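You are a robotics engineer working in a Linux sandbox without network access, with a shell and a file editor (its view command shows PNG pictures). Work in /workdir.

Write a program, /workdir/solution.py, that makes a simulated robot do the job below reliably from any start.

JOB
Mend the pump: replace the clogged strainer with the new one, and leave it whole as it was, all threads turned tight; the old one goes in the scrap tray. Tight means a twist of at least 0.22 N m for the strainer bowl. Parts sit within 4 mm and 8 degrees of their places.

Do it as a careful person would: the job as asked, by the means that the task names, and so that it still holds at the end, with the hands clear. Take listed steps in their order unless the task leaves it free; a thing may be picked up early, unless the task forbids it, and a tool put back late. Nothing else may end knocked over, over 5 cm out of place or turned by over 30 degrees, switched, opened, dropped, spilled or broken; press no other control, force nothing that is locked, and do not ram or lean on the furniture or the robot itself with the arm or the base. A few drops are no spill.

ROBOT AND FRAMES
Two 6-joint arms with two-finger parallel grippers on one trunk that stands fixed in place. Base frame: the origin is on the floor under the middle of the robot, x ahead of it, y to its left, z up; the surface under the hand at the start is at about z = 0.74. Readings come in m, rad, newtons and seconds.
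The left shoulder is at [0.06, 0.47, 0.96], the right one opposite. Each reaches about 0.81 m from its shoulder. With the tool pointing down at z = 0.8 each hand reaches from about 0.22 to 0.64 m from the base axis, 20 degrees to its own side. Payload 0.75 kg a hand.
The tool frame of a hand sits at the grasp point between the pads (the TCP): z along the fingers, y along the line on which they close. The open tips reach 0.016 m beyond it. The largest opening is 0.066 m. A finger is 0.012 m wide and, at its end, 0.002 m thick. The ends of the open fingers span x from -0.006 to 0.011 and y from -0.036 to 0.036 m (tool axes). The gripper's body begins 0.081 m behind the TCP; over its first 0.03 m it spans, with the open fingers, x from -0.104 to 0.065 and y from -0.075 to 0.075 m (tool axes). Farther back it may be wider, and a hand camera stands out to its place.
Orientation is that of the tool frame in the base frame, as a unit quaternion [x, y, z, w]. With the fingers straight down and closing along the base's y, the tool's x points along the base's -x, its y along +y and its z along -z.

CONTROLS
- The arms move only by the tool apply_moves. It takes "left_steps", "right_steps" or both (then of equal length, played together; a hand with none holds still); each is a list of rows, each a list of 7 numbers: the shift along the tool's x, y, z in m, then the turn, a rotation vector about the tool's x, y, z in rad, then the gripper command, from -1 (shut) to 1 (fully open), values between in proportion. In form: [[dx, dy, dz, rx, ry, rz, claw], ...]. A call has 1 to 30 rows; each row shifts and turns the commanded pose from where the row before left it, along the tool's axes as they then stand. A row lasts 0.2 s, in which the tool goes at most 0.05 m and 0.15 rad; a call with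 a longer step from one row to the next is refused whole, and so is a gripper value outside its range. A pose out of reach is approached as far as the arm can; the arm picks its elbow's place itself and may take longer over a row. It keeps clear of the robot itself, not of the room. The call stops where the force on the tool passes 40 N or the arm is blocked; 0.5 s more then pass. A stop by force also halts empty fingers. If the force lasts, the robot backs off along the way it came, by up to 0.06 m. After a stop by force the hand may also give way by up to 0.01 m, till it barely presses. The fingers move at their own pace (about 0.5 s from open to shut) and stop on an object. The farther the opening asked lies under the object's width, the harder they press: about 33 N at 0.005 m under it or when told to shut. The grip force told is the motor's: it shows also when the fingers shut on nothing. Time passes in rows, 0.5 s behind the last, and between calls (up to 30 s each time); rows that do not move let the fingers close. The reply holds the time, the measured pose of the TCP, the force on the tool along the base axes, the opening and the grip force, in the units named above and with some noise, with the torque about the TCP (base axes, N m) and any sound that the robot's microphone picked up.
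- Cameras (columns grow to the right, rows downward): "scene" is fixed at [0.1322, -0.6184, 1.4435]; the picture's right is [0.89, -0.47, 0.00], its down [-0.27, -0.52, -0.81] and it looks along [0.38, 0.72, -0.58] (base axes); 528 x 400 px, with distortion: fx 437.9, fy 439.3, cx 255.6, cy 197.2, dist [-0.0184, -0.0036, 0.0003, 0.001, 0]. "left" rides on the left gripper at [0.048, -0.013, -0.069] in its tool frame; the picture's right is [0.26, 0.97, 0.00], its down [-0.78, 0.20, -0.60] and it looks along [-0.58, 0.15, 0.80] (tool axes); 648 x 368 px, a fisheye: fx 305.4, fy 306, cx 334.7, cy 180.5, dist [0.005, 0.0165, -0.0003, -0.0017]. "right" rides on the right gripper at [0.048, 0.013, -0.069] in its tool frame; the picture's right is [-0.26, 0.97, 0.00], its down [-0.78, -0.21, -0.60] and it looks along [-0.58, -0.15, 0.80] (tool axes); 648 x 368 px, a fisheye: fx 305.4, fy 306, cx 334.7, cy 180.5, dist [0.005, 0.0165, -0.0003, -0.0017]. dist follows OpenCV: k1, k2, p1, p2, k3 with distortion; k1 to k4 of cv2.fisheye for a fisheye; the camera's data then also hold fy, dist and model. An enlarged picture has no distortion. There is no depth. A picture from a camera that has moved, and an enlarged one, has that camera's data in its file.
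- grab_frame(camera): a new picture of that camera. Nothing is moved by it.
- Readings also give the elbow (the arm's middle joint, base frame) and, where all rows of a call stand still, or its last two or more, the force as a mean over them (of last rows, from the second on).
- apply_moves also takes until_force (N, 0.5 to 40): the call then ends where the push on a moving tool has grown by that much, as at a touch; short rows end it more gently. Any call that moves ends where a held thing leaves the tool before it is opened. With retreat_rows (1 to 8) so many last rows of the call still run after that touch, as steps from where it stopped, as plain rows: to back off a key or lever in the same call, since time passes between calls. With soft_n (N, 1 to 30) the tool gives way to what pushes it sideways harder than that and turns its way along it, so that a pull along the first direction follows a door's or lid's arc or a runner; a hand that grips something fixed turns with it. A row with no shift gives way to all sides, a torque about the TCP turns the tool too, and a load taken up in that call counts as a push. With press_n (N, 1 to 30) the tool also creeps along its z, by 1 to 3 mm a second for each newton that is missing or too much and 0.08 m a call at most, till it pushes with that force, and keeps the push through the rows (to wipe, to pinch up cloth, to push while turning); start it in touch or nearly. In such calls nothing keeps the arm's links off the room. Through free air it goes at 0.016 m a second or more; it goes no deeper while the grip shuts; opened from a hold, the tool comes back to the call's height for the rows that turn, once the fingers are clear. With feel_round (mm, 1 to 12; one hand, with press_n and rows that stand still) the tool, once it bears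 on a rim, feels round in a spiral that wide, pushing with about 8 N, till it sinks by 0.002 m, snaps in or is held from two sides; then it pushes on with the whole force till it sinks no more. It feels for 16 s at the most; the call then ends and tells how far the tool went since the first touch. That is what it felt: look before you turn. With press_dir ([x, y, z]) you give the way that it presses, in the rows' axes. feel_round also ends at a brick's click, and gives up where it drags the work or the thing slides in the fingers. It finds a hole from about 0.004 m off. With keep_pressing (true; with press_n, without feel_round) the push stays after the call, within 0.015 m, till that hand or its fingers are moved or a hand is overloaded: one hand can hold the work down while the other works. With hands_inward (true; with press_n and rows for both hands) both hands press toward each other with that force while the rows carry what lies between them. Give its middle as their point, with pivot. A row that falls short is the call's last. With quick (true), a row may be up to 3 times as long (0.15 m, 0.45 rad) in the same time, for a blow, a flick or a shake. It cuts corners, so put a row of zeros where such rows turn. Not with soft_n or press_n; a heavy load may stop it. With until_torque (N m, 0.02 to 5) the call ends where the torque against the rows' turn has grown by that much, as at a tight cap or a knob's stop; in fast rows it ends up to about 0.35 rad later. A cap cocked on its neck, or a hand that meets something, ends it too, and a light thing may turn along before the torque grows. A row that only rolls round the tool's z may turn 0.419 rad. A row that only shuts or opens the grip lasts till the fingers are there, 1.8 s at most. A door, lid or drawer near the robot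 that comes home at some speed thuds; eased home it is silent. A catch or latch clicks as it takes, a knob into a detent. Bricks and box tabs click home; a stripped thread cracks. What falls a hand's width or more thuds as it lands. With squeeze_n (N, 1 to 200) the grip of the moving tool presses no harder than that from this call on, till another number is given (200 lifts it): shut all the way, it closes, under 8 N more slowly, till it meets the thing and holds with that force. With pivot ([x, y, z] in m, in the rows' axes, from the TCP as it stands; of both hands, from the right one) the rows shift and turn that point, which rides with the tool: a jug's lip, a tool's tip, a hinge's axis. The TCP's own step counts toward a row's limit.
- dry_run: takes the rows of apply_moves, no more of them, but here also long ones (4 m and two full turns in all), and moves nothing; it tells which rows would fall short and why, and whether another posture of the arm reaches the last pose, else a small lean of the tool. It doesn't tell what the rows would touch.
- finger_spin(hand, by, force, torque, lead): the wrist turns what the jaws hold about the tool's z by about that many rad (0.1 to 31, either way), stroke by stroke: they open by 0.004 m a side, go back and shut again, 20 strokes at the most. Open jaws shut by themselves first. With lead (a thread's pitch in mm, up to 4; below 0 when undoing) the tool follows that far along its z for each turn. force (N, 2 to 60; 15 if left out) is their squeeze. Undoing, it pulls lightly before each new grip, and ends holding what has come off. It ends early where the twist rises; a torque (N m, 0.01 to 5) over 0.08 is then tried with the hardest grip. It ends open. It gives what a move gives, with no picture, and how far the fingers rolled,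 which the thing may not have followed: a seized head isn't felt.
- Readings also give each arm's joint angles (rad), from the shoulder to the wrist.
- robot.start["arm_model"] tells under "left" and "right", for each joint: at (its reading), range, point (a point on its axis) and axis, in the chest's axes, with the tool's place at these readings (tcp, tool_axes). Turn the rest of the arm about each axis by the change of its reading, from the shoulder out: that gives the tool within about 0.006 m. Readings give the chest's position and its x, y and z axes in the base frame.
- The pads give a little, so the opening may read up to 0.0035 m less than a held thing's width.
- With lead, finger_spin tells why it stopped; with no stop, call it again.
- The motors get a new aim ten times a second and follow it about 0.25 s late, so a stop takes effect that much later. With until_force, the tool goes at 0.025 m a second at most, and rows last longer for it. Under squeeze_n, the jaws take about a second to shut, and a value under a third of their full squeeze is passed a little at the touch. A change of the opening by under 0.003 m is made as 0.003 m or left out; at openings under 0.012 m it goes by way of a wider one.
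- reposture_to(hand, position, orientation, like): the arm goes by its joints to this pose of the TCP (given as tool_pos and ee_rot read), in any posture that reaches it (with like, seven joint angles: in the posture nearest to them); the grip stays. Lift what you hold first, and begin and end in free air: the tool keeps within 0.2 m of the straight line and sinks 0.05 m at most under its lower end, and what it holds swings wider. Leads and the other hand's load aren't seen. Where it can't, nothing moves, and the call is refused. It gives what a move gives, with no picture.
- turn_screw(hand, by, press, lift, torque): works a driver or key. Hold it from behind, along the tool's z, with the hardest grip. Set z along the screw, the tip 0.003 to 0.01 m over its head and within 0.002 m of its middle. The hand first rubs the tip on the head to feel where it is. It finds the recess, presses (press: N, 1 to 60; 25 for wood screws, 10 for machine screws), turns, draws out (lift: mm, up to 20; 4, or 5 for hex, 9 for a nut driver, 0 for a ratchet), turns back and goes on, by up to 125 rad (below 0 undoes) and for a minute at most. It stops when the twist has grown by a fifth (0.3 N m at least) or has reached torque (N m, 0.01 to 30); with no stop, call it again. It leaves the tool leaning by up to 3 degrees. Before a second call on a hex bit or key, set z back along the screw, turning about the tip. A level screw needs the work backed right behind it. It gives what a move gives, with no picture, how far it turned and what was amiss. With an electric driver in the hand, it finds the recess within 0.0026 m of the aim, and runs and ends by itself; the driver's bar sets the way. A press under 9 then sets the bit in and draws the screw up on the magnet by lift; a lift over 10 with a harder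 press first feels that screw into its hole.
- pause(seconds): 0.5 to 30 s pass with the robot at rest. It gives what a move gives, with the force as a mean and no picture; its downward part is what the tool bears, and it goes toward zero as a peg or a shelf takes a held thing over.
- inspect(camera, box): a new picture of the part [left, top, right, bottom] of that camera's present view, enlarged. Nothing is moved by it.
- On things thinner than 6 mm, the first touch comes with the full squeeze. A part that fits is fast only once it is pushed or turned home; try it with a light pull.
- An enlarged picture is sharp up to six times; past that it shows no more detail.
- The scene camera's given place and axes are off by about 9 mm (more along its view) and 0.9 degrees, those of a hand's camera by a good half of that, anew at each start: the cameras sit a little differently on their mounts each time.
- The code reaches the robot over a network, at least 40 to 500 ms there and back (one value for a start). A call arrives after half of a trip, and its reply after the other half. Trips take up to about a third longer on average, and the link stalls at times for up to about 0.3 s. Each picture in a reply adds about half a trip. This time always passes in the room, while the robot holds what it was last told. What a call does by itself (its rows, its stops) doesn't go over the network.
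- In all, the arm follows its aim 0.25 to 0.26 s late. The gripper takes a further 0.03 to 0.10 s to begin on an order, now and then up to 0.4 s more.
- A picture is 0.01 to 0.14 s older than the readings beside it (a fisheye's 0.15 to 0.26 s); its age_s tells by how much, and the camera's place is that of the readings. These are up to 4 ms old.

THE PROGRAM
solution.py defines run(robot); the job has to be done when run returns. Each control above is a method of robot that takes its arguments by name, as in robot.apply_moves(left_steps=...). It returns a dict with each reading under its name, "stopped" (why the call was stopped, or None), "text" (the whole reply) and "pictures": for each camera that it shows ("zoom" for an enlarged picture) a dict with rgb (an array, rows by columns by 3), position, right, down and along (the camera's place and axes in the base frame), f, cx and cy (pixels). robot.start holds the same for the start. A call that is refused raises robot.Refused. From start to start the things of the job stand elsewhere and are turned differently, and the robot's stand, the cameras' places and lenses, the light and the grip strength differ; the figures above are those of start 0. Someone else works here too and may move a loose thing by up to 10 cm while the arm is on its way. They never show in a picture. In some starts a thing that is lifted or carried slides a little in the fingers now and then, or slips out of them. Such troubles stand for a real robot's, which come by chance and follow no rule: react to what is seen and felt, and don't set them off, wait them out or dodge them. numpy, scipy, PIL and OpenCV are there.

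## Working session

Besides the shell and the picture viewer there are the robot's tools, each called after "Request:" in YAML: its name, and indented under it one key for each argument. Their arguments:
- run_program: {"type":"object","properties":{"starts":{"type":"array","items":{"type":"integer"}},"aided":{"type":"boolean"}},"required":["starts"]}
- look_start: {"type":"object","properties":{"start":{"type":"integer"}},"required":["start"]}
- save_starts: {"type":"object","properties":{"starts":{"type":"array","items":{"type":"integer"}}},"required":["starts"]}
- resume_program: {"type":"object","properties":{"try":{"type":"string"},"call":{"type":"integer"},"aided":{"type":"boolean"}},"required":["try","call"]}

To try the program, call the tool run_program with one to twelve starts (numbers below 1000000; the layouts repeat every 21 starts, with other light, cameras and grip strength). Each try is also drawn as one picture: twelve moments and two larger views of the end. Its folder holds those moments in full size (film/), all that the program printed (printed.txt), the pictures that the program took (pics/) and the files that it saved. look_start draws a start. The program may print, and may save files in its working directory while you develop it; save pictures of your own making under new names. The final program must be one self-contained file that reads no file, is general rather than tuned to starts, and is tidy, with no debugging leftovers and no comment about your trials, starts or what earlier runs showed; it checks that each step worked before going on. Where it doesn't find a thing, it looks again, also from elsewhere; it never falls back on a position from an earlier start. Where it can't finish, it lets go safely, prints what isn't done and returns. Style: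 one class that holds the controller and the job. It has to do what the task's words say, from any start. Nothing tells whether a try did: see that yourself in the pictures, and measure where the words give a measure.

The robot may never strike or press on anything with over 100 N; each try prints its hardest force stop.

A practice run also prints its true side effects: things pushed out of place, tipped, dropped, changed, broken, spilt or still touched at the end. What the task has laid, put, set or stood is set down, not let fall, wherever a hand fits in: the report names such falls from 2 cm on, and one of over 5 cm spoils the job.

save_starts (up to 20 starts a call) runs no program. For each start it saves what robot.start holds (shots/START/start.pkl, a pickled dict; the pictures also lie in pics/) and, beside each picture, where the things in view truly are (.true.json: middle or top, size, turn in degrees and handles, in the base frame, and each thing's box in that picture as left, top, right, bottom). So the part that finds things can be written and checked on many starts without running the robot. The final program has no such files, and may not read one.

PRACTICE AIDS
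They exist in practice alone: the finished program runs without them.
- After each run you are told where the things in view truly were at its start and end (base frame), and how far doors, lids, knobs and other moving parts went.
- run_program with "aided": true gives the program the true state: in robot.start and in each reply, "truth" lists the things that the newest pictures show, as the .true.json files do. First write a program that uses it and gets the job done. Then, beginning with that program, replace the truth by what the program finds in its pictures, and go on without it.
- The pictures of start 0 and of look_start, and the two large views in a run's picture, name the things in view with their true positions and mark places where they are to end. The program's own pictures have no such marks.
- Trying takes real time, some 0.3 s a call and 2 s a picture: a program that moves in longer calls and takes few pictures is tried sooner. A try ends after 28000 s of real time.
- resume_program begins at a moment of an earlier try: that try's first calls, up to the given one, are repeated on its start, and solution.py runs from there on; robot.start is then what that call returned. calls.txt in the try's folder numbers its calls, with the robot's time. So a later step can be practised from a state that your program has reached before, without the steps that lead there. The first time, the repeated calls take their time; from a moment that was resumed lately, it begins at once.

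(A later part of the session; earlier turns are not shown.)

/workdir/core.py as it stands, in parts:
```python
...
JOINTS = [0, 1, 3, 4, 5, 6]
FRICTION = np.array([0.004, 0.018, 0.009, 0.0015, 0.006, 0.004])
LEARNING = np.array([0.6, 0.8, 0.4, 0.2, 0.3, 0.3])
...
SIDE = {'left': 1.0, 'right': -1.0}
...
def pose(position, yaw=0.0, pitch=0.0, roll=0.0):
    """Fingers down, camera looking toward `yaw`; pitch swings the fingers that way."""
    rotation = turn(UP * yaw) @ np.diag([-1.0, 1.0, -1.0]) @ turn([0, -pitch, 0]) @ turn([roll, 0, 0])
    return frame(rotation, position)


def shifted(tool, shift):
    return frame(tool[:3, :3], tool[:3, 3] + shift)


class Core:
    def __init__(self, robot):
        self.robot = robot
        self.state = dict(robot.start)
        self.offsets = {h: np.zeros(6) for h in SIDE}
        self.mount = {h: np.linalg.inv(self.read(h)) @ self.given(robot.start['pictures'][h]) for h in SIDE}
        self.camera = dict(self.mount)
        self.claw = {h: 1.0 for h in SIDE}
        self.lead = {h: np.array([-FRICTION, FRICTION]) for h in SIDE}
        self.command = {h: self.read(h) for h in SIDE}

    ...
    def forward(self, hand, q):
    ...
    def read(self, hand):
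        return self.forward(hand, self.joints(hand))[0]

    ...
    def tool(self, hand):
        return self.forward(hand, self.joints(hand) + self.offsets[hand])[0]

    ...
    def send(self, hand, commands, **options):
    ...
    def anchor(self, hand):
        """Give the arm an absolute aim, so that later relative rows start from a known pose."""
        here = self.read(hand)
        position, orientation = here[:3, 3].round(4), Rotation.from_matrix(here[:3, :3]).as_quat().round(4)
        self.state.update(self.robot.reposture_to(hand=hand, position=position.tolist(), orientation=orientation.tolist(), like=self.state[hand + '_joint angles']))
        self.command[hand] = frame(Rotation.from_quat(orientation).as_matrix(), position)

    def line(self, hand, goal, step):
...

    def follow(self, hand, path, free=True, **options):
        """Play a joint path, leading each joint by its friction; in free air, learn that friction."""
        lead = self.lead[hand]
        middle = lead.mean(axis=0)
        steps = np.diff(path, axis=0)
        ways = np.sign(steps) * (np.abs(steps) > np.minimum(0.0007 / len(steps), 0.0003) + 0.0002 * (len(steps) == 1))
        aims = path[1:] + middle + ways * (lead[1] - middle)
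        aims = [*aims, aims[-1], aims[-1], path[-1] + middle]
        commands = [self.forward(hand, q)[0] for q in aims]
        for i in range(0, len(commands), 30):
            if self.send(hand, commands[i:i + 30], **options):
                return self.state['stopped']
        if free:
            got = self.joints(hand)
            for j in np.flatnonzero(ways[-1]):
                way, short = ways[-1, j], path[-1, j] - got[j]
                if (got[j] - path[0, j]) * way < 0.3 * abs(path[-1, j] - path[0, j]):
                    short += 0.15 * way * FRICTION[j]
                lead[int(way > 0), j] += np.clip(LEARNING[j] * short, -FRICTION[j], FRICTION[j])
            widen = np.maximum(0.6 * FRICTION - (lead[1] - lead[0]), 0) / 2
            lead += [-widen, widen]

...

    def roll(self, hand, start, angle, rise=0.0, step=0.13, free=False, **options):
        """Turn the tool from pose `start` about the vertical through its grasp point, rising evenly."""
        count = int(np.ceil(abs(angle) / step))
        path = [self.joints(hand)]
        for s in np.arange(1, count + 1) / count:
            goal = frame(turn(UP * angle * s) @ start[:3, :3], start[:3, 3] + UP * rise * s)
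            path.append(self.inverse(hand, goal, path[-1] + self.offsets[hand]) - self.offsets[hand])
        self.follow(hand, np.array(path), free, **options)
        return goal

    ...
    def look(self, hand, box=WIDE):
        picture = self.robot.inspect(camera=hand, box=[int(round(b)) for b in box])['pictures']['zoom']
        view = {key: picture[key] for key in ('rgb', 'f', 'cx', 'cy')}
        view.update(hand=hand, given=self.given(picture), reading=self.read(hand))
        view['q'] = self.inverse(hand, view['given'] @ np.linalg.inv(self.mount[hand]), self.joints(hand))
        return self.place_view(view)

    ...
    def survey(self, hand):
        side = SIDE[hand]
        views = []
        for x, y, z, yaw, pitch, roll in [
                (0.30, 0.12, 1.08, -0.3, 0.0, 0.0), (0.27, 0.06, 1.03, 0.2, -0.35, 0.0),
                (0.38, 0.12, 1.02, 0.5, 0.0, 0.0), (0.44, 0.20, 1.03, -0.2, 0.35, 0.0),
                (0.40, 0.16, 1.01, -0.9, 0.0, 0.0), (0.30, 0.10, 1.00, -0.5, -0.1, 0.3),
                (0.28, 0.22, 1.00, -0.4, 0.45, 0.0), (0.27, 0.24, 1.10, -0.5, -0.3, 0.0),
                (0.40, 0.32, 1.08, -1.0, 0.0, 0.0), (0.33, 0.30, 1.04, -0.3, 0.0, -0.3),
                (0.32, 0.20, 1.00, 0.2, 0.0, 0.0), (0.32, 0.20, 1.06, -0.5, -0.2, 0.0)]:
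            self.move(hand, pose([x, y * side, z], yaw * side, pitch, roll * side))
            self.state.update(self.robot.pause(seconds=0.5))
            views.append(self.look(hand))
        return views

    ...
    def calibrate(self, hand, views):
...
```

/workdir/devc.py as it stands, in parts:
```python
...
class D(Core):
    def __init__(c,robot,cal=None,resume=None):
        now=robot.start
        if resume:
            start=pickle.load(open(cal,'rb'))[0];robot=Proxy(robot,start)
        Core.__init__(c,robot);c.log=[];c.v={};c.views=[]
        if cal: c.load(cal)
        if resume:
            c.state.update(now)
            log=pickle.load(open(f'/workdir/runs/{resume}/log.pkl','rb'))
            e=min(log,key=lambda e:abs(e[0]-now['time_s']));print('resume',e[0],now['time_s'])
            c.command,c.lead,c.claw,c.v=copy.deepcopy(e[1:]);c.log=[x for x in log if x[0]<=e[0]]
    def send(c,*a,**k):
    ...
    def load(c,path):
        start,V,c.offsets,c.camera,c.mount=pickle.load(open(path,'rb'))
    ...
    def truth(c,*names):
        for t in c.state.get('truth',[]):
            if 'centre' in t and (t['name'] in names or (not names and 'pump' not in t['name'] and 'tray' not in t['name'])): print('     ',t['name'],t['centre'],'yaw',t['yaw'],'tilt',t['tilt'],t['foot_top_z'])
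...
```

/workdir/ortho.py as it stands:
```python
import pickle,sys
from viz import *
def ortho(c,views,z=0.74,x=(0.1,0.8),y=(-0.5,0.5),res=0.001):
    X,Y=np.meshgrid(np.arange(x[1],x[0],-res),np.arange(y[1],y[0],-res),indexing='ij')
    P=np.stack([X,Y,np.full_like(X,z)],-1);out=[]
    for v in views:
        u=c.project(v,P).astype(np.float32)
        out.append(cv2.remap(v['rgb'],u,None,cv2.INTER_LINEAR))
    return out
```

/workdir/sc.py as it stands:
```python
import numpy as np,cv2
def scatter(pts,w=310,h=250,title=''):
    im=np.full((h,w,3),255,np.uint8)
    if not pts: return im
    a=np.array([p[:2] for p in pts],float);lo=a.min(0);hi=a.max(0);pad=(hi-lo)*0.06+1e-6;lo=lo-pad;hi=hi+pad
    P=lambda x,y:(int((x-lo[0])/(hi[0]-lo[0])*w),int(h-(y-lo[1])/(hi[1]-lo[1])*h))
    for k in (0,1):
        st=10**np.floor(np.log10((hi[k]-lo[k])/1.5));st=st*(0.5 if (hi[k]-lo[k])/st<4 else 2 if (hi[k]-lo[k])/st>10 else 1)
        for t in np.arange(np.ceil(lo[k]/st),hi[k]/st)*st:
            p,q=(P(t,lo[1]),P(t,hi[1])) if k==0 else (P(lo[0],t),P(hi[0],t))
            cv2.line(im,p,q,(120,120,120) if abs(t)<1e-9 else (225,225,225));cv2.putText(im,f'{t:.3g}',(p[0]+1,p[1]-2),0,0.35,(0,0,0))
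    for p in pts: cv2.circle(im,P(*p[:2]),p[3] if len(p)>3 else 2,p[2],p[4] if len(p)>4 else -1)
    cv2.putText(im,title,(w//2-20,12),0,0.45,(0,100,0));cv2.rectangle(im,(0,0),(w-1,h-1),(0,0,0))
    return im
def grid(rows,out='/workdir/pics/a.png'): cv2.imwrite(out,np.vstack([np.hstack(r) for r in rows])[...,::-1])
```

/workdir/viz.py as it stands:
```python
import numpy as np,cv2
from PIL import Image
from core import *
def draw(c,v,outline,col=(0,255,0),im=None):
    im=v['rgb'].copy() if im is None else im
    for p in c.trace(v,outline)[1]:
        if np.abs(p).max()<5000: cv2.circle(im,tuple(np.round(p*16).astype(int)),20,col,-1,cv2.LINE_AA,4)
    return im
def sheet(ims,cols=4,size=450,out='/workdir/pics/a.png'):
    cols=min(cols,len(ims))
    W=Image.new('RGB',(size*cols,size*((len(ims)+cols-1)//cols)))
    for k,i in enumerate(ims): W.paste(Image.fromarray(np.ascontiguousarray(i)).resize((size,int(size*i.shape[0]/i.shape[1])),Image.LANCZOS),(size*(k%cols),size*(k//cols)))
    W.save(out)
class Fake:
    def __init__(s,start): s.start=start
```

View /workdir/pics/a.png

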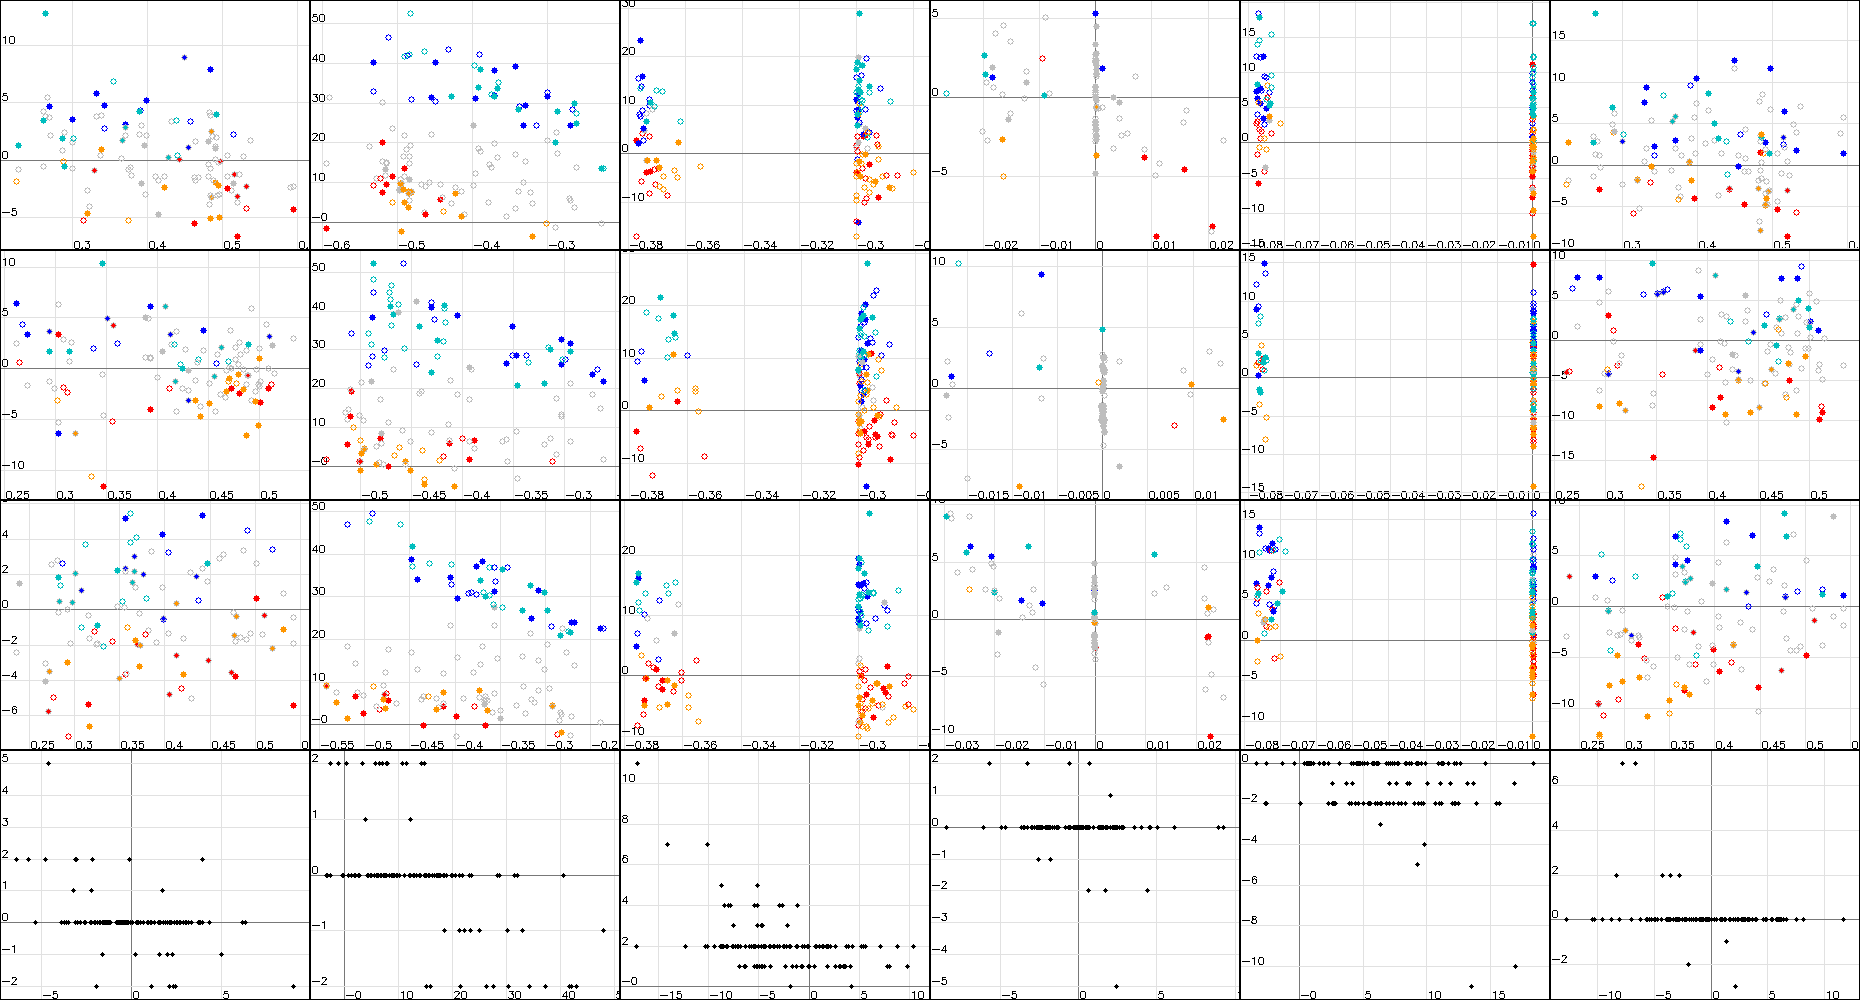

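```bash
cd /workdir; cat > fr3.py <<'E'
from viz import *
from sc import *
import pickle
np.set_printoptions(precision=2,suppress=True,linewidth=200)
D=[]
for s in [1,3,4]:
    start,rec=pickle.load(open(f'runs/017_start{s}/rec.pkl','rb'));c=Core(Fake(start))
    for hand in SIDE:
        R=[r for r in rec if r[0]==hand]
        for k,(h,i,path,got,late) in enumerate(R):
            Js=[c.forward(h,q)[1] for q in path]
            D.append((s,h,i,path,got,np.array([-J[2] for J in Js]),Js[-1]))
def pred(x,d):
    s,h,i,path,got,L,J=d;q=path[0]*1e3
    for aim,l in zip(path[1:]*1e3,L[1:]):
        mid=np.zeros(6);half=x[:6].copy()
        mid[1]=x[6]+x[7]*(l[1]-.4);half[1]+=x[8]*(l[1]-.4);mid[2]=x[9];mid[4]=x[10]+x[11]*l[4]
        q=np.clip(q,aim+mid-half,aim+mid+half)
    return q
x0=np.array([3,15,7,2,3,3,18,50,30,4,0,0.])
f=lambda x,DD:np.array([d[4]*1e3-pred(x,d) for d in DD])
x=least_squares(lambda x:f(x,D).ravel(),x0,loss='soft_l1',f_scale=3).x;print(x);r=f(x,D);print(r.std(0));print(np.corrcoef(r.T))
I=np.array([d[2] for d in D])
C=np.array([d[6]@e for d,e in zip(D,r)])
for i in range(3): print(i,r[I==i].mean(0),r[I==i].std(0),C[I==i].std(0))
for s in [1,3,4]:
    for h in SIDE:
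        DD=[d for d in D if d[:2]==(s,h)];print(s,h,least_squares(lambda x:f(x,DD).ravel(),x,loss='soft_l1',f_scale=3).x)
col=[(255,0,0),(0,150,0),(0,0,255)]
grid([[scatter([(np.clip((d[3][-1]-d[3][-2])[j]*1e3,-100,100),e[j],col[d[2]]) for d,e in zip(D,r)],h=330) for j in range(6)],
 [scatter([(e[a],e[b],col[d[2]]) for d,e in zip(D,r)],h=330,title=f'{a} {b}') for a,b in[(1,2),(1,4),(2,4),(0,5),(0,3),(3,5)]]])
E
python3 fr3.py
```

```text
[ 2.52 16.27  7.32  1.82  3.17  3.79 20.35 60.54 33.91  4.64  2.35 29.94]
[2.16 3.41 5.3  2.24 4.4  3.75]
[[ 1.    0.03  0.01 -0.44  0.02  0.61]
 [ 0.03  1.   -0.58 -0.03  0.43  0.05]
 [ 0.01 -0.58  1.    0.01 -0.81 -0.08]
 [-0.44 -0.03  0.01  1.   -0.06 -0.54]
 [ 0.02  0.43 -0.81 -0.06  1.    0.11]
 [ 0.61  0.05 -0.08 -0.54  0.11  1.  ]]
0 [ 0.05 -0.81  0.81  0.04 -1.43 -0.36] [2.75 4.46 6.35 2.48 4.75 4.  ] [0.97 0.91 1.43 3.19 2.99 2.76]
1 [ 0.19  0.22 -0.04 -0.18  0.77 -0.25] [1.7  2.26 5.1  2.25 4.28 3.38] [0.66 0.67 1.39 2.41 2.39 2.62]
2 [ 0.25  0.06 -0.43 -0.04  0.45  0.03] [1.86 3.03 4.13 1.94 3.78 3.82] [0.55 0.61 1.31 2.94 2.86 2.83]
1 left [ 2.82 15.76  6.07  1.88  2.89  3.47 19.83 53.15 12.31  3.5   1.04 45.51]
1 right [ 2.46 16.12  7.75  1.72  3.83  3.18 20.23 66.1  34.07  4.24  2.7  41.76]
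3 left [ 2.5  16.54  7.61  2.42  3.14  4.2  21.35 62.7  42.93  3.19  2.9  44.58]
3 right [ 2.51 18.53  5.98  1.36  1.96  4.1  18.25 71.62 33.29  7.71  0.07  0.82]
4 left [ 2.75 15.88  6.78  1.72  3.68  3.57 19.81 55.32 29.67  4.45  3.92 34.83]
4 right [ 2.01 16.16  8.99  2.44  3.38  4.15 21.06 68.09 45.23  4.48  3.06  6.38]
```

View /workdir/pics/a.png

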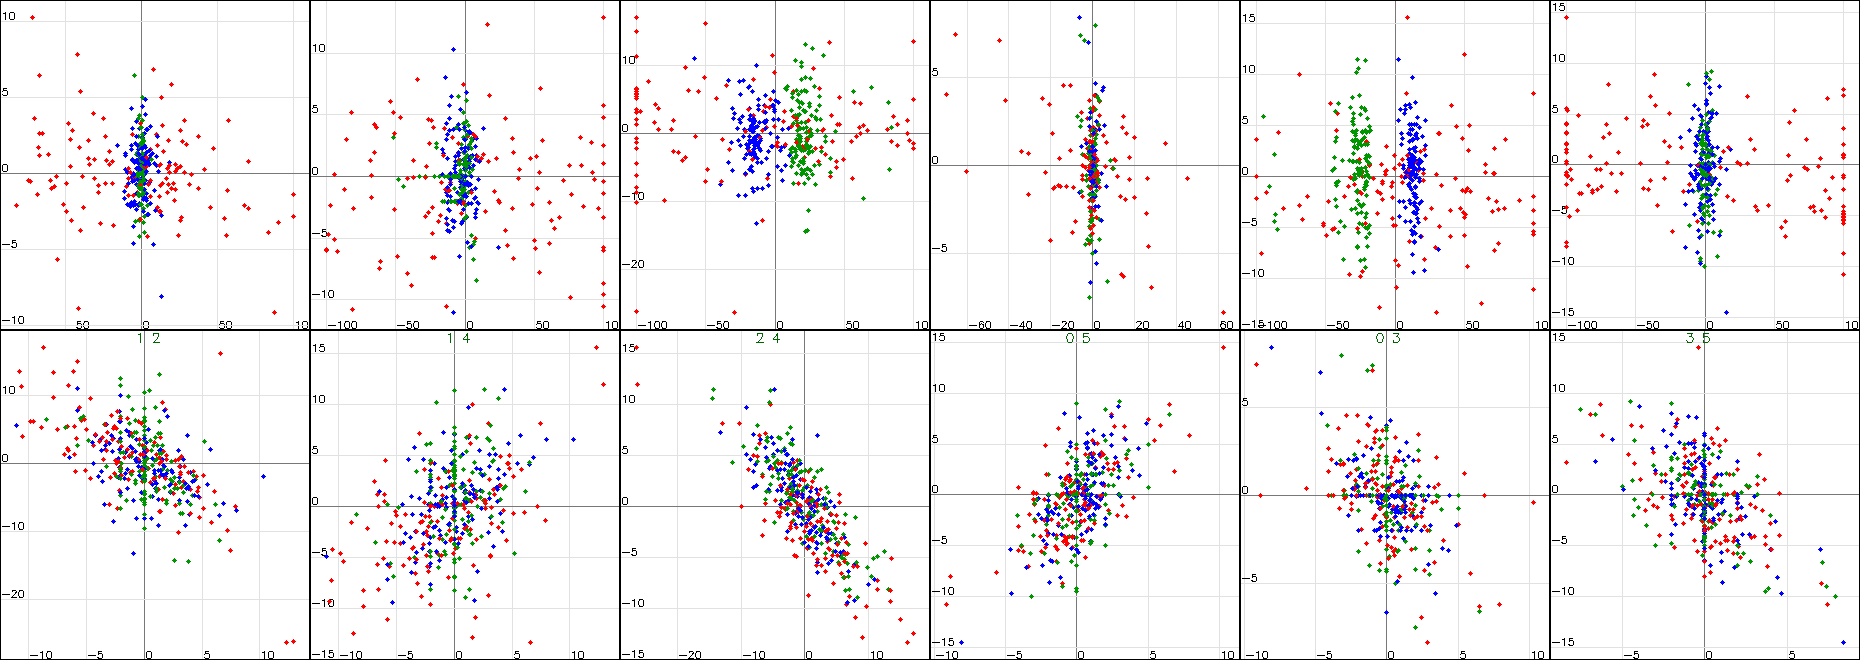

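```bash
cd /workdir; df -h . | tail -1; python3 - <<'E'
s=open('core.py').read()
a=s.index("    def follow(self");b=s.index("    def roll(self")
s=s[:a]+'''    def follow(self, hand, path, **options):
        """Play a joint path, leading each joint by its sag and friction, and relax at the end."""
        steps = np.diff(path, axis=0)
        ways = np.sign(steps) * (np.abs(steps) > 0.001 / len(steps))
        commands = []
        for q, way in [*zip(path[1:], ways), *[(path[-1], ways[-1])] * 2, (path[-1], 0)]:
            lever = -self.forward(hand, q)[1][2]
            lead = way * (FRICTION[0] + FRICTION[1] * lever) - (SAG[0] + SAG[1] * lever)
            commands.append(self.forward(hand, q + lead)[0])
        for i in range(0, len(commands), 30):
            if self.send(hand, commands[i:i + 30], **options):
                return self.state['stopped']

    def move(self, hand, goal, step=0.03, **options):
        return self.follow(hand, self.line(hand, goal, step), **options)

    def settle(self, hand, goal, tolerance=0.0009, tries=4):
        trim = np.zeros(3)
        for n in range(tries):
            miss = self.tool(hand)[:3, 3] - goal[:3, 3]
            if np.linalg.norm(miss * [1, 1, 0.5]) < tolerance:
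                return n + 1
            trim -= 0.3 * np.clip(miss, -0.003, 0.003)
            self.move(hand, shifted(goal, trim))
        return False

'''+s[b:]
s=s.replace("step=0.13, free=False, **options","step=0.13, **options").replace("self.follow(hand, np.array(path), free, **options)","self.follow(hand, np.array(path), **options)")
a=s.index("FRICTION =");b=s.index("UP = np")
s=s[:a]+'''FRICTION = np.array([[2.5, 2.7, 7.3, 1.8, 3.2, 3.8], [0, 34, 0, 0, 0, 0]]) / 1000
SAG = np.array([[0, -3.8, 4.6, 0, 2.3, 0], [0, 60, 0, 0, 30, 0]]) / 1000
'''+s[b:]
s=s.replace("        self.lead = {h: np.array([-FRICTION, FRICTION]) for h in SIDE}\n","")
s=s.replace("            self.state.update(self.robot.pause(seconds=0.5))\n","")
open('core.py','w').write(s)
E
sed -i 's/c.command,c.lead,c.claw,c.v/c.command,c.claw,c.v/' devc.py
cat > solution.py <<'E'
import sys,pickle
sys.path.insert(0,'/workdir')
from core import *
np.set_printoptions(precision=2,suppress=True,linewidth=200)
def run(robot):
    c=Core(robot); V={};truth={}
    class R:
        start=robot.start
        def __getattr__(s,k):
            def f(**a):
                r=getattr(robot,k)(**a)
                for t in r.get('truth',[]): truth[t['name']]=t
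                return r
            return f
    c.robot=R()
    for h in SIDE: c.anchor(h)
    c.move('left',pose([0.2,0.45,1.1]))
    V['right']=c.survey('right');c.calibrate('right',V['right'])
    c.move('right',pose([0.3,-0.05,1.05],0,-0.1));V['full']=[c.look('right',[0,0,648,368])]
    c.move('right',pose([0.2,-0.45,1.1]))
    V['left']=c.survey('left');c.calibrate('left',V['left'])
    for vs in V.values():
        for v in vs: v['rgb']=cv2.imencode('.jpg',v['rgb'],[1,97,cv2.IMWRITE_JPEG_SAMPLING_FACTOR,cv2.IMWRITE_JPEG_SAMPLING_FACTOR_444])[1]
    pickle.dump((robot.start,V,c.offsets,c.camera,c.mount,truth),open('v.pkl','wb'))
E
```

```text
/dev/vda        252G  1.8G   80G   3% /
```

Request:
run_program:
  starts: [7,8,10,17,13,11]
  aided: true

```text
start 7: the program ran to its end; ended at 78 s after 54 calls; force stops 0; side effects: none; picture: runs/018_start7/film.png
truly, at the start (base frame, m): new strainer middle [0.286, 0.097, 0.775], turned 47.0 degrees; sealing disc middle [0.368, 0.156, 0.885], turned -45.0 degrees; strainer bowl middle [0.368, 0.156, 0.86], turned -45.0 degrees; clogged strainer middle [0.368, 0.156, 0.844], turned -45.0 degrees; scrap top [0.61, -0.087, 0.744], turned -71.0 degrees; paint feed pump middle [0.341, 0.291, 0.835], turned -45.0 degrees
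truly, at the end (base frame, m): new strainer middle [0.286, 0.097, 0.775], turned 47.0 degrees; sealing disc middle [0.368, 0.156, 0.885], turned -45.0 degrees; strainer bowl middle [0.368, 0.156, 0.86], turned -45.0 degrees; clogged strainer middle [0.368, 0.156, 0.844], turned -45.0 degrees; scrap top [0.61, -0.087, 0.744], turned -71.0 degrees; paint feed pump middle [0.341, 0.291, 0.835], turned -45.0 degrees
right offsets [ 1.58  0.13  0.08 -3.64 -0.58 -1.22] cam [ 0.08 -0.04 -0.07] [ 51.4  15.3 -66.4] nominal [ 48.43  13.71 -69.22] [0. 0. 0.] pairs 6380 inl 4035 med 0.00074
left offsets [-0.5   0.06 -0.29  1.18 -1.51  2.47] cam [-0.14 -0.16 -0.13] [ 49.8 -15.1 -66.1] nominal [ 47.61 -11.35 -69.36] [0. 0. 0.] pairs 8435 inl 5804 med 0.00052

start 8: the program ran to its end; ended at 82 s after 54 calls; force stops 0; side effects: none; picture: runs/018_start8/film.png
truly, at the start (base frame, m): new strainer middle [0.456, 0.084, 0.775], turned 35.0 degrees; sealing disc middle [0.509, 0.156, 0.885], turned -45.0 degrees; strainer bowl middle [0.509, 0.156, 0.86], turned -45.0 degrees; clogged strainer middle [0.509, 0.156, 0.844], turned -45.0 degrees; scrap top [0.637, -0.122, 0.744], turned -12.0 degrees; paint feed pump middle [0.482, 0.291, 0.835], turned -45.0 degrees
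truly, at the end (base frame, m): new strainer middle [0.456, 0.084, 0.775], turned 35.0 degrees; sealing disc middle [0.509, 0.156, 0.885], turned -45.0 degrees; strainer bowl middle [0.509, 0.156, 0.86], turned -45.0 degrees; clogged strainer middle [0.509, 0.156, 0.844], turned -45.0 degrees; scrap top [0.637, -0.122, 0.744], turned -12.0 degrees; paint feed pump middle [0.482, 0.291, 0.835], turned -45.0 degrees
right offsets [ 1.01  0.11  0.03 -2.34  0.12 -0.74] cam [ 0.19  0.06 -0.01] [ 45.   13.9 -67.6] nominal [ 47.76  11.85 -69.38] [0. 0. 0.] pairs 5331 inl 3647 med 0.00053
left offsets [ 0.39 -0.01 -0.33 -0.94  2.09 -3.29] cam [-0.06  0.2   0.21] [ 51.5 -13.8 -69.5] nominal [ 48.49 -13.35 -69.47] [0. 0. 0.] pairs 4698 inl 3004 med 0.00044

start 10: the program ran to its end; ended at 80 s after 54 calls; force stops 0; side effects: none; picture: runs/018_start10/film.png
truly, at the start (base frame, m): new strainer middle [0.278, 0.182, 0.775], turned -89.0 degrees; sealing disc middle [0.368, 0.226, 0.885], turned -45.0 degrees; strainer bowl middle [0.368, 0.226, 0.86], turned -45.0 degrees; clogged strainer middle [0.368, 0.226, 0.844], turned -45.0 degrees; scrap top [0.485, 0.003, 0.744], turned -40.0 degrees; paint feed pump middle [0.341, 0.362, 0.835], turned -45.0 degrees
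truly, at the end (base frame, m): new strainer middle [0.278, 0.182, 0.775], turned -89.0 degrees; sealing disc middle [0.368, 0.226, 0.885], turned -45.0 degrees; strainer bowl middle [0.368, 0.226, 0.86], turned -45.0 degrees; clogged strainer middle [0.368, 0.226, 0.844], turned -45.0 degrees; scrap top [0.485, 0.003, 0.744], turned -40.0 degrees; paint feed pump middle [0.341, 0.362, 0.835], turned -45.0 degrees; scrap tray middle [0.485, 0.003, 0.755], turned -40.0 degrees
right offsets [-2.34 -0.02 -0.18  5.42 -1.02  0.38] cam [0.09 0.16 0.13] [ 43.3  10.9 -69.4] nominal [ 47.3   11.49 -69.1 ] [0. 0. 0.] pairs 5281 inl 3641 med 0.00046
left offsets [ 0.38  0.06 -0.45 -0.88  0.64 -2.78] cam [0.42 0.16 0.25] [ 47.8 -18.3 -68. ] nominal [ 48.4  -13.65 -68.95] [0. 0. 0.] pairs 7208 inl 4737 med 0.00052

start 17: the program ran to its end; ended at 80 s after 54 calls; force stops 0; side effects: none; picture: runs/018_start17/film.png
truly, at the start (base frame, m): new strainer middle [0.477, 0.028, 0.775], turned 127.0 degrees; sealing disc middle [0.438, 0.156, 0.885], turned -45.0 degrees; strainer bowl middle [0.438, 0.156, 0.86], turned -45.0 degrees; clogged strainer middle [0.438, 0.156, 0.844], turned -45.0 degrees; scrap top [0.625, -0.144, 0.744], turned -75.0 degrees; paint feed pump middle [0.412, 0.291, 0.835], turned -45.0 degrees
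truly, at the end (base frame, m): new strainer middle [0.477, 0.028, 0.775], turned 127.0 degrees; sealing disc middle [0.438, 0.156, 0.885], turned -45.0 degrees; strainer bowl middle [0.438, 0.156, 0.86], turned -45.0 degrees; clogged strainer middle [0.438, 0.156, 0.844], turned -45.0 degrees; scrap top [0.625, -0.144, 0.744], turned -75.0 degrees; paint feed pump middle [0.412, 0.291, 0.835], turned -45.0 degrees
right offsets [ 1.6  -0.03 -0.53 -3.69 -0.93  0.82] cam [ 0.14 -0.32 -0.15] [ 48.8   8.6 -67.1] nominal [ 46.46  13.47 -69.34] [0. 0. 0.] pairs 5729 inl 3498 med 0.00088
left offsets [ 0.64 -0.05  0.03 -1.47 -1.28 -0.48] cam [0.58 0.32 0.18] [ 44.5  -6.8 -65. ] nominal [ 46.31 -12.67 -69.34] [0. 0. 0.] pairs 7535 inl 4979 med 0.0006

start 13: the program ran to its end; ended at 87 s after 54 calls; force stops 0; side effects: none; picture: runs/018_start13/film.png
truly, at the start (base frame, m): new strainer middle [0.51, 0.038, 0.775], turned -177.0 degrees; sealing disc middle [0.42, 0.3, 0.885], turned -90.0 degrees; strainer bowl middle [0.42, 0.3, 0.86], turned -90.0 degrees; clogged strainer middle [0.42, 0.3, 0.844], turned -90.0 degrees; scrap top [0.349, -0.077, 0.744], turned -60.0 degrees; paint feed pump middle [0.497, 0.415, 0.835], turned -90.0 degrees
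truly, at the end (base frame, m): new strainer middle [0.51, 0.038, 0.775], turned -177.0 degrees; sealing disc middle [0.42, 0.3, 0.885], turned -90.0 degrees; strainer bowl middle [0.42, 0.3, 0.86], turned -90.0 degrees; clogged strainer middle [0.42, 0.3, 0.844], turned -90.0 degrees; scrap top [0.349, -0.077, 0.744], turned -60.0 degrees; paint feed pump middle [0.497, 0.415, 0.835], turned -90.0 degrees; scrap tray middle [0.349, -0.077, 0.755], turned -60.0 degrees
right offsets [-1.87  0.08 -0.2   4.32  0.58  3.92] cam [-0.67 -0.26 -0.12] [ 47.7  14.5 -68.9] nominal [ 48.06  13.35 -69.05] [0. 0. 0.] pairs 8905 inl 6382 med 0.00046
left offsets [-1.05  0.    0.11  2.41 -0.   -2.1 ] cam [ 0.4  -0.1  -0.02] [ 43.  -11.9 -68.4] nominal [ 47.52 -12.13 -69.19] [0. 0. 0.] pairs 6805 inl 4458 med 0.00048

start 11: the program ran to its end; ended at 91 s after 54 calls; force stops 0; side effects: none; picture: runs/018_start11/film.png
truly, at the start (base frame, m): new strainer middle [0.432, -0.154, 0.775], turned 164.0 degrees; sealing disc middle [0.37, -0.05, 0.885], turned -90.0 degrees; strainer bowl middle [0.37, -0.05, 0.86], turned -90.0 degrees; clogged strainer middle [0.37, -0.05, 0.844], turned -90.0 degrees; scrap top [0.327, -0.365, 0.744], turned -111.0 degrees; paint feed pump middle [0.447, 0.065, 0.835], turned -90.0 degrees; pump leaflet middle [0.628, -0.325, 0.873], turned -92.0 degrees; scrap tray middle [0.327, -0.365, 0.755], turned -111.0 degrees
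truly, at the end (base frame, m): new strainer middle [0.432, -0.154, 0.775], turned 164.0 degrees; sealing disc middle [0.37, -0.05, 0.885], turned -90.0 degrees; strainer bowl middle [0.37, -0.05, 0.86], turned -90.0 degrees; clogged strainer middle [0.37, -0.05, 0.844], turned -90.0 degrees; scrap top [0.327, -0.365, 0.744], turned -111.0 degrees; paint feed pump middle [0.447, 0.065, 0.835], turned -90.0 degrees; scrap tray middle [0.327, -0.365, 0.755], turned -111.0 degrees
right offsets [ 0.91 -0.11  0.11 -2.13  1.64  3.45] cam [0.08 0.71 0.65] [ 44.5   8.7 -70. ] nominal [ 48.78  13.01 -69.09] [0. 0. 0.] pairs 11058 inl 7439 med 0.00056
left offsets [-1.07  0.04 -0.01  2.48 -0.54 -2.43] cam [-0.31 -0.18 -0.13] [ 52.6  -9.4 -71.9] nominal [ 48.43 -11.55 -69.51] [0. 0. 0.] pairs 5097 inl 3165 med 0.00048
```

Request:
run_program:
  starts: [0,1,2,5,6,15,16]
  aided: true

```text
start 0: the program ran to its end; ended at 77 s after 54 calls; force stops 0; side effects: none; picture: runs/019_start0/film.png
truly, at the start (base frame, m): new strainer middle [0.527, -0.08, 0.783], turned -52.0 degrees; sealing disc middle [0.47, 0.15, 0.885], turned -90.0 degrees; strainer bowl middle [0.47, 0.15, 0.86], turned -90.0 degrees; clogged strainer middle [0.47, 0.15, 0.844], turned -90.0 degrees; scrap top [0.48, -0.222, 0.744], turned -99.0 degrees; scrap tray middle [0.48, -0.222, 0.755], turned -99.0 degrees; paint feed pump middle [0.547, 0.265, 0.835], turned -90.0 degrees
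truly, at the end (base frame, m): new strainer middle [0.527, -0.08, 0.783], turned -52.0 degrees; sealing disc middle [0.47, 0.15, 0.885], turned -90.0 degrees; spring middle [0.47, 0.15, 0.903], turned -90.0 degrees; strainer bowl middle [0.47, 0.15, 0.86], turned -90.0 degrees; clogged strainer middle [0.47, 0.15, 0.844], turned -90.0 degrees; scrap top [0.48, -0.222, 0.744], turned -99.0 degrees; paint feed pump middle [0.547, 0.265, 0.835], turned -90.0 degrees
right offsets [-0.95  0.07 -0.22  2.17  2.39  3.61] cam [-0.22 -0.02  0.07] [ 52.2  14.7 -66. ] nominal [ 47.43  13.91 -69.25] [0. 0. 0.] pairs 5526 inl 3626 med 0.00054
left offsets [ 2.41  0.   -0.28 -5.54 -1.66 -0.69] cam [-0.18 -0.39 -0.27] [ 49.4 -13.3 -68.8] nominal [ 46.81 -12.04 -69.3 ] [0. 0. 0.] pairs 3865 inl 2458 med 0.00052

start 1: the program ran to its end; ended at 100 s after 54 calls; force stops 0; side effects: none; picture: runs/019_start1/film.png
truly, at the start (base frame, m): new strainer middle [0.355, -0.013, 0.775], turned -108.0 degrees; sealing disc middle [0.42, 0.2, 0.885], turned -90.0 degrees; strainer bowl middle [0.42, 0.2, 0.86], turned -90.0 degrees; clogged strainer middle [0.42, 0.2, 0.844], turned -90.0 degrees; scrap top [0.369, -0.157, 0.744], turned -69.0 degrees; scrap tray middle [0.369, -0.157, 0.755], turned -69.0 degrees; paint feed pump middle [0.497, 0.315, 0.835], turned -90.0 degrees
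truly, at the end (base frame, m): new strainer middle [0.355, -0.013, 0.775], turned -108.0 degrees; sealing disc middle [0.42, 0.2, 0.885], turned -90.0 degrees; strainer bowl middle [0.42, 0.2, 0.86], turned -90.0 degrees; clogged strainer middle [0.42, 0.2, 0.844], turned -90.0 degrees; scrap top [0.369, -0.157, 0.744], turned -69.0 degrees; paint feed pump middle [0.497, 0.315, 0.835], turned -90.0 degrees
right offsets [ 0.59  0.07  0.05 -1.37  0.95  1.96] cam [ 0.11 -0.52 -0.32] [ 52.8  11.2 -75.5] nominal [ 46.99  11.69 -69.01] [0. 0. 0.] pairs 10738 inl 7864 med 0.00038
left offsets [ 1.96 -0.04  0.03 -4.53 -0.03 -1.56] cam [0.11 0.06 0.06] [ 58.8 -15.9 -75.4] nominal [ 44.66 -12.86 -64.52] [0. 0. 0.] pairs 7455 inl 4859 med 0.0004

start 2: the program ran to its end; ended at 87 s after 54 calls; force stops 0; side effects: none; picture: runs/019_start2/film.png
truly, at the start (base frame, m): new strainer middle [0.315, 0.12, 0.775], turned -172.0 degrees; sealing disc middle [0.47, 0.15, 0.885], turned -90.0 degrees; strainer bowl middle [0.47, 0.15, 0.86], turned -90.0 degrees; clogged strainer middle [0.47, 0.15, 0.844], turned -90.0 degrees; scrap top [0.411, -0.146, 0.744], turned -57.0 degrees; scrap tray middle [0.411, -0.146, 0.755], turned -57.0 degrees; paint feed pump middle [0.547, 0.265, 0.835], turned -90.0 degrees
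truly, at the end (base frame, m): new strainer middle [0.315, 0.12, 0.775], turned -172.0 degrees; sealing disc middle [0.47, 0.15, 0.885], turned -90.0 degrees; strainer bowl middle [0.47, 0.15, 0.86], turned -90.0 degrees; clogged strainer middle [0.47, 0.15, 0.844], turned -90.0 degrees; scrap top [0.411, -0.146, 0.744], turned -57.0 degrees; paint feed pump middle [0.547, 0.265, 0.835], turned -90.0 degrees
right offsets [ 0.45 -0.   -0.07 -1.03  0.15  0.43] cam [-0.55 -0.08 -0.  ] [ 48.2   8.5 -70.8] nominal [ 48.62  12.   -69.12] [0. 0. 0.] pairs 5818 inl 3877 med 0.00057
left offsets [-1.94  0.1  -0.12  4.46  1.67 -3.18] cam [-0.05  0.17  0.2 ] [ 48.  -13.1 -60.8] nominal [ 48.67 -12.79 -69.35] [0. 0. 0.] pairs 3905 inl 2339 med 0.0005

start 5: the program ran to its end; ended at 91 s after 54 calls; force stops 0; side effects: none; picture: runs/019_start5/film.png
truly, at the start (base frame, m): new strainer middle [0.422, 0.062, 0.775], turned -151.0 degrees; sealing disc middle [0.42, 0.2, 0.885], turned -90.0 degrees; strainer bowl middle [0.42, 0.2, 0.86], turned -90.0 degrees; clogged strainer middle [0.42, 0.2, 0.844], turned -90.0 degrees; scrap top [0.397, -0.146, 0.744], turned -100.0 degrees; scrap tray middle [0.397, -0.146, 0.755], turned -100.0 degrees; paint feed pump middle [0.497, 0.315, 0.835], turned -90.0 degrees
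truly, at the end (base frame, m): new strainer middle [0.422, 0.062, 0.775], turned -151.0 degrees; sealing disc middle [0.42, 0.2, 0.885], turned -90.0 degrees; strainer bowl middle [0.42, 0.2, 0.86], turned -90.0 degrees; clogged strainer middle [0.42, 0.2, 0.844], turned -90.0 degrees; scrap top [0.397, -0.146, 0.744], turned -100.0 degrees; paint feed pump middle [0.497, 0.315, 0.835], turned -90.0 degrees
right offsets [-0.57  0.06 -0.41  1.34 -0.48 -3.84] cam [-0.36 -0.46 -0.43] [ 55.3  15.6 -78.5] nominal [ 47.38  13.17 -67.75] [0. 0. 0.] pairs 8016 inl 5428 med 0.00046
left offsets [ 0.61  0.07 -0.13 -1.44  2.28 -2.07] cam [-0.01  0.21  0.19] [ 49.1 -11.3 -62.7] nominal [ 47.78 -11.73 -69.25] [0. 0. 0.] pairs 6555 inl 4164 med 0.0005

start 6: the program ran to its end; ended at 98 s after 54 calls; force stops 0; side effects: none; picture: runs/019_start6/film.png
truly, at the start (base frame, m): new strainer middle [0.487, -0.075, 0.775], turned -166.0 degrees; sealing disc middle [0.37, 0.15, 0.885], turned -90.0 degrees; strainer bowl middle [0.37, 0.15, 0.86], turned -90.0 degrees; clogged strainer middle [0.37, 0.15, 0.844], turned -90.0 degrees; scrap top [0.451, -0.206, 0.744], turned -71.0 degrees; paint feed pump middle [0.447, 0.265, 0.835], turned -90.0 degrees; scrap tray middle [0.451, -0.206, 0.755], turned -71.0 degrees; pump leaflet middle [0.639, -0.115, 0.873], turned -90.0 degrees
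truly, at the end (base frame, m): new strainer middle [0.487, -0.075, 0.775], turned -166.0 degrees; sealing disc middle [0.37, 0.15, 0.885], turned -90.0 degrees; strainer bowl middle [0.37, 0.15, 0.86], turned -90.0 degrees; clogged strainer middle [0.37, 0.15, 0.844], turned -90.0 degrees; scrap top [0.451, -0.206, 0.744], turned -71.0 degrees; paint feed pump middle [0.447, 0.265, 0.835], turned -90.0 degrees
right offsets [-0.31  0.01  0.12  0.76 -3.05  0.8 ] cam [0.23 0.29 0.28] [ 47.6   9.6 -64.8] nominal [ 48.49  13.23 -68.95] [0. 0. 0.] pairs 8320 inl 5916 med 0.00048
left offsets [ 1.61  0.01  0.12 -3.69 -1.98 -4.26] cam [ 0.19 -0.04 -0.05] [ 46.2  -3.2 -67.2] nominal [ 48.11 -11.58 -69.08] [0. 0. 0.] pairs 5886 inl 3824 med 0.00044

start 15: the program ran to its end; ended at 92 s after 54 calls; force stops 0; side effects: none; picture: runs/019_start15/film.png
truly, at the start (base frame, m): new strainer middle [0.573, -0.126, 0.775], turned -29.0 degrees; sealing disc middle [0.47, 0.15, 0.885], turned -90.0 degrees; strainer bowl middle [0.47, 0.15, 0.86], turned -90.0 degrees; clogged strainer middle [0.47, 0.15, 0.844], turned -90.0 degrees; scrap top [0.378, -0.168, 0.744], turned -55.0 degrees; scrap tray middle [0.378, -0.168, 0.755], turned -55.0 degrees; paint feed pump middle [0.547, 0.265, 0.835], turned -90.0 degrees
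truly, at the end (base frame, m): new strainer middle [0.573, -0.126, 0.775], turned -29.0 degrees; sealing disc middle [0.47, 0.15, 0.885], turned -90.0 degrees; strainer bowl middle [0.47, 0.15, 0.86], turned -90.0 degrees; clogged strainer middle [0.47, 0.15, 0.844], turned -90.0 degrees; scrap top [0.378, -0.168, 0.744], turned -55.0 degrees; paint feed pump middle [0.547, 0.265, 0.835], turned -90.0 degrees
right offsets [ 1.44 -0.   -0.04 -3.32 -0.38  3.65] cam [-0.53 -0.17 -0.05] [ 41.4  10.8 -65.9] nominal [ 46.79  11.88 -69.41] [0. 0. 0.] pairs 10438 inl 7726 med 0.00043
left offsets [-0.79 -0.02  0.38  1.87 -3.59 -3.43] cam [0.12 0.54 0.48] [ 53.6 -15.9 -75.9] nominal [ 47.63 -13.8  -69.55] [0. 0. 0.] pairs 6231 inl 4006 med 0.00063

start 16: the program ran to its end; ended at 86 s after 54 calls; force stops 0; side effects: none; picture: runs/019_start16/film.png
truly, at the start (base frame, m): new strainer middle [0.54, 0.097, 0.775], turned -144.0 degrees; sealing disc middle [0.42, 0.2, 0.885], turned -90.0 degrees; strainer bowl middle [0.42, 0.2, 0.86], turned -90.0 degrees; clogged strainer middle [0.42, 0.2, 0.844], turned -90.0 degrees; scrap top [0.338, -0.158, 0.744], turned -111.0 degrees; paint feed pump middle [0.497, 0.315, 0.835], turned -90.0 degrees; scrap tray middle [0.338, -0.158, 0.755], turned -111.0 degrees
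truly, at the end (base frame, m): new strainer middle [0.54, 0.097, 0.775], turned -144.0 degrees; sealing disc middle [0.42, 0.2, 0.885], turned -90.0 degrees; strainer bowl middle [0.42, 0.2, 0.86], turned -90.0 degrees; clogged strainer middle [0.42, 0.2, 0.844], turned -90.0 degrees; scrap top [0.338, -0.158, 0.744], turned -111.0 degrees; paint feed pump middle [0.497, 0.315, 0.835], turned -90.0 degrees
right offsets [ 1.15  0.05  0.05 -2.66 -0.18  0.27] cam [ 0.26 -0.14 -0.09] [ 45.   10.3 -69.1] nominal [ 47.97  11.87 -69.66] [0. 0. 0.] pairs 6314 inl 4499 med 0.00045
left offsets [ 1.    0.11  0.18 -2.3  -0.16  1.53] cam [-0.23  0.04  0.  ] [ 49.9 -14.  -66.4] nominal [ 48.45 -13.41 -69.36] [0. 0. 0.] pairs 7273 inl 4857 med 0.00057
```

```bash
cd /workdir; cat > data.py <<'E'
import pickle,glob
from ortho import *
def load(s):
    f=sorted(glob.glob(f'/workdir/runs/01[89]_start{s}/v.pkl'))[-1]
    start,V,o,cam,m,truth=pickle.load(open(f,'rb'))
    for vs in V.values():
        for v in vs: v['rgb']=cv2.imdecode(v['rgb'],1)
    return start,V,o,cam,m,truth
STARTS=[0,1,2,5,6,7,8,10,11,13,15,16,17]
E
python3 - <<'E'
from data import *
import warnings;warnings.simplefilter('ignore')
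ims=[]
for s in [0,6,7,8,10,11,13,16,17]:
    start,V,o,cam,m,truth=load(s);c=Core(Fake(start))
    O=ortho(c,V['left']+V['right'],x=(0.05,0.85),y=(-0.6,0.6),res=0.002)
    A=np.array(O).astype(np.float32);A[A.max(-1)<25]=np.nan
    M=np.nan_to_num(np.nanmedian(A,0)).astype(np.uint8)
    for x in np.arange(0.1,0.85,0.1):
        for y in np.arange(-0.5,0.6,0.1): cv2.circle(M,(int((0.6-y)*500),int((0.85-x)*500)),1,(0,255,0) if abs(y)>0.01 else (0,0,255),-1)
    cv2.putText(M,str(s),(5,20),0,0.7,(0,255,0),2);ims.append(M)
print(V['full'][0]['rgb'].shape,V['full'][0]['f'],V['full'][0]['cx'],V['full'][0]['cy'])
sheet(ims,3,600)
E
```

```text
(648, 648, 3) 151.1 323.8 323.8
```

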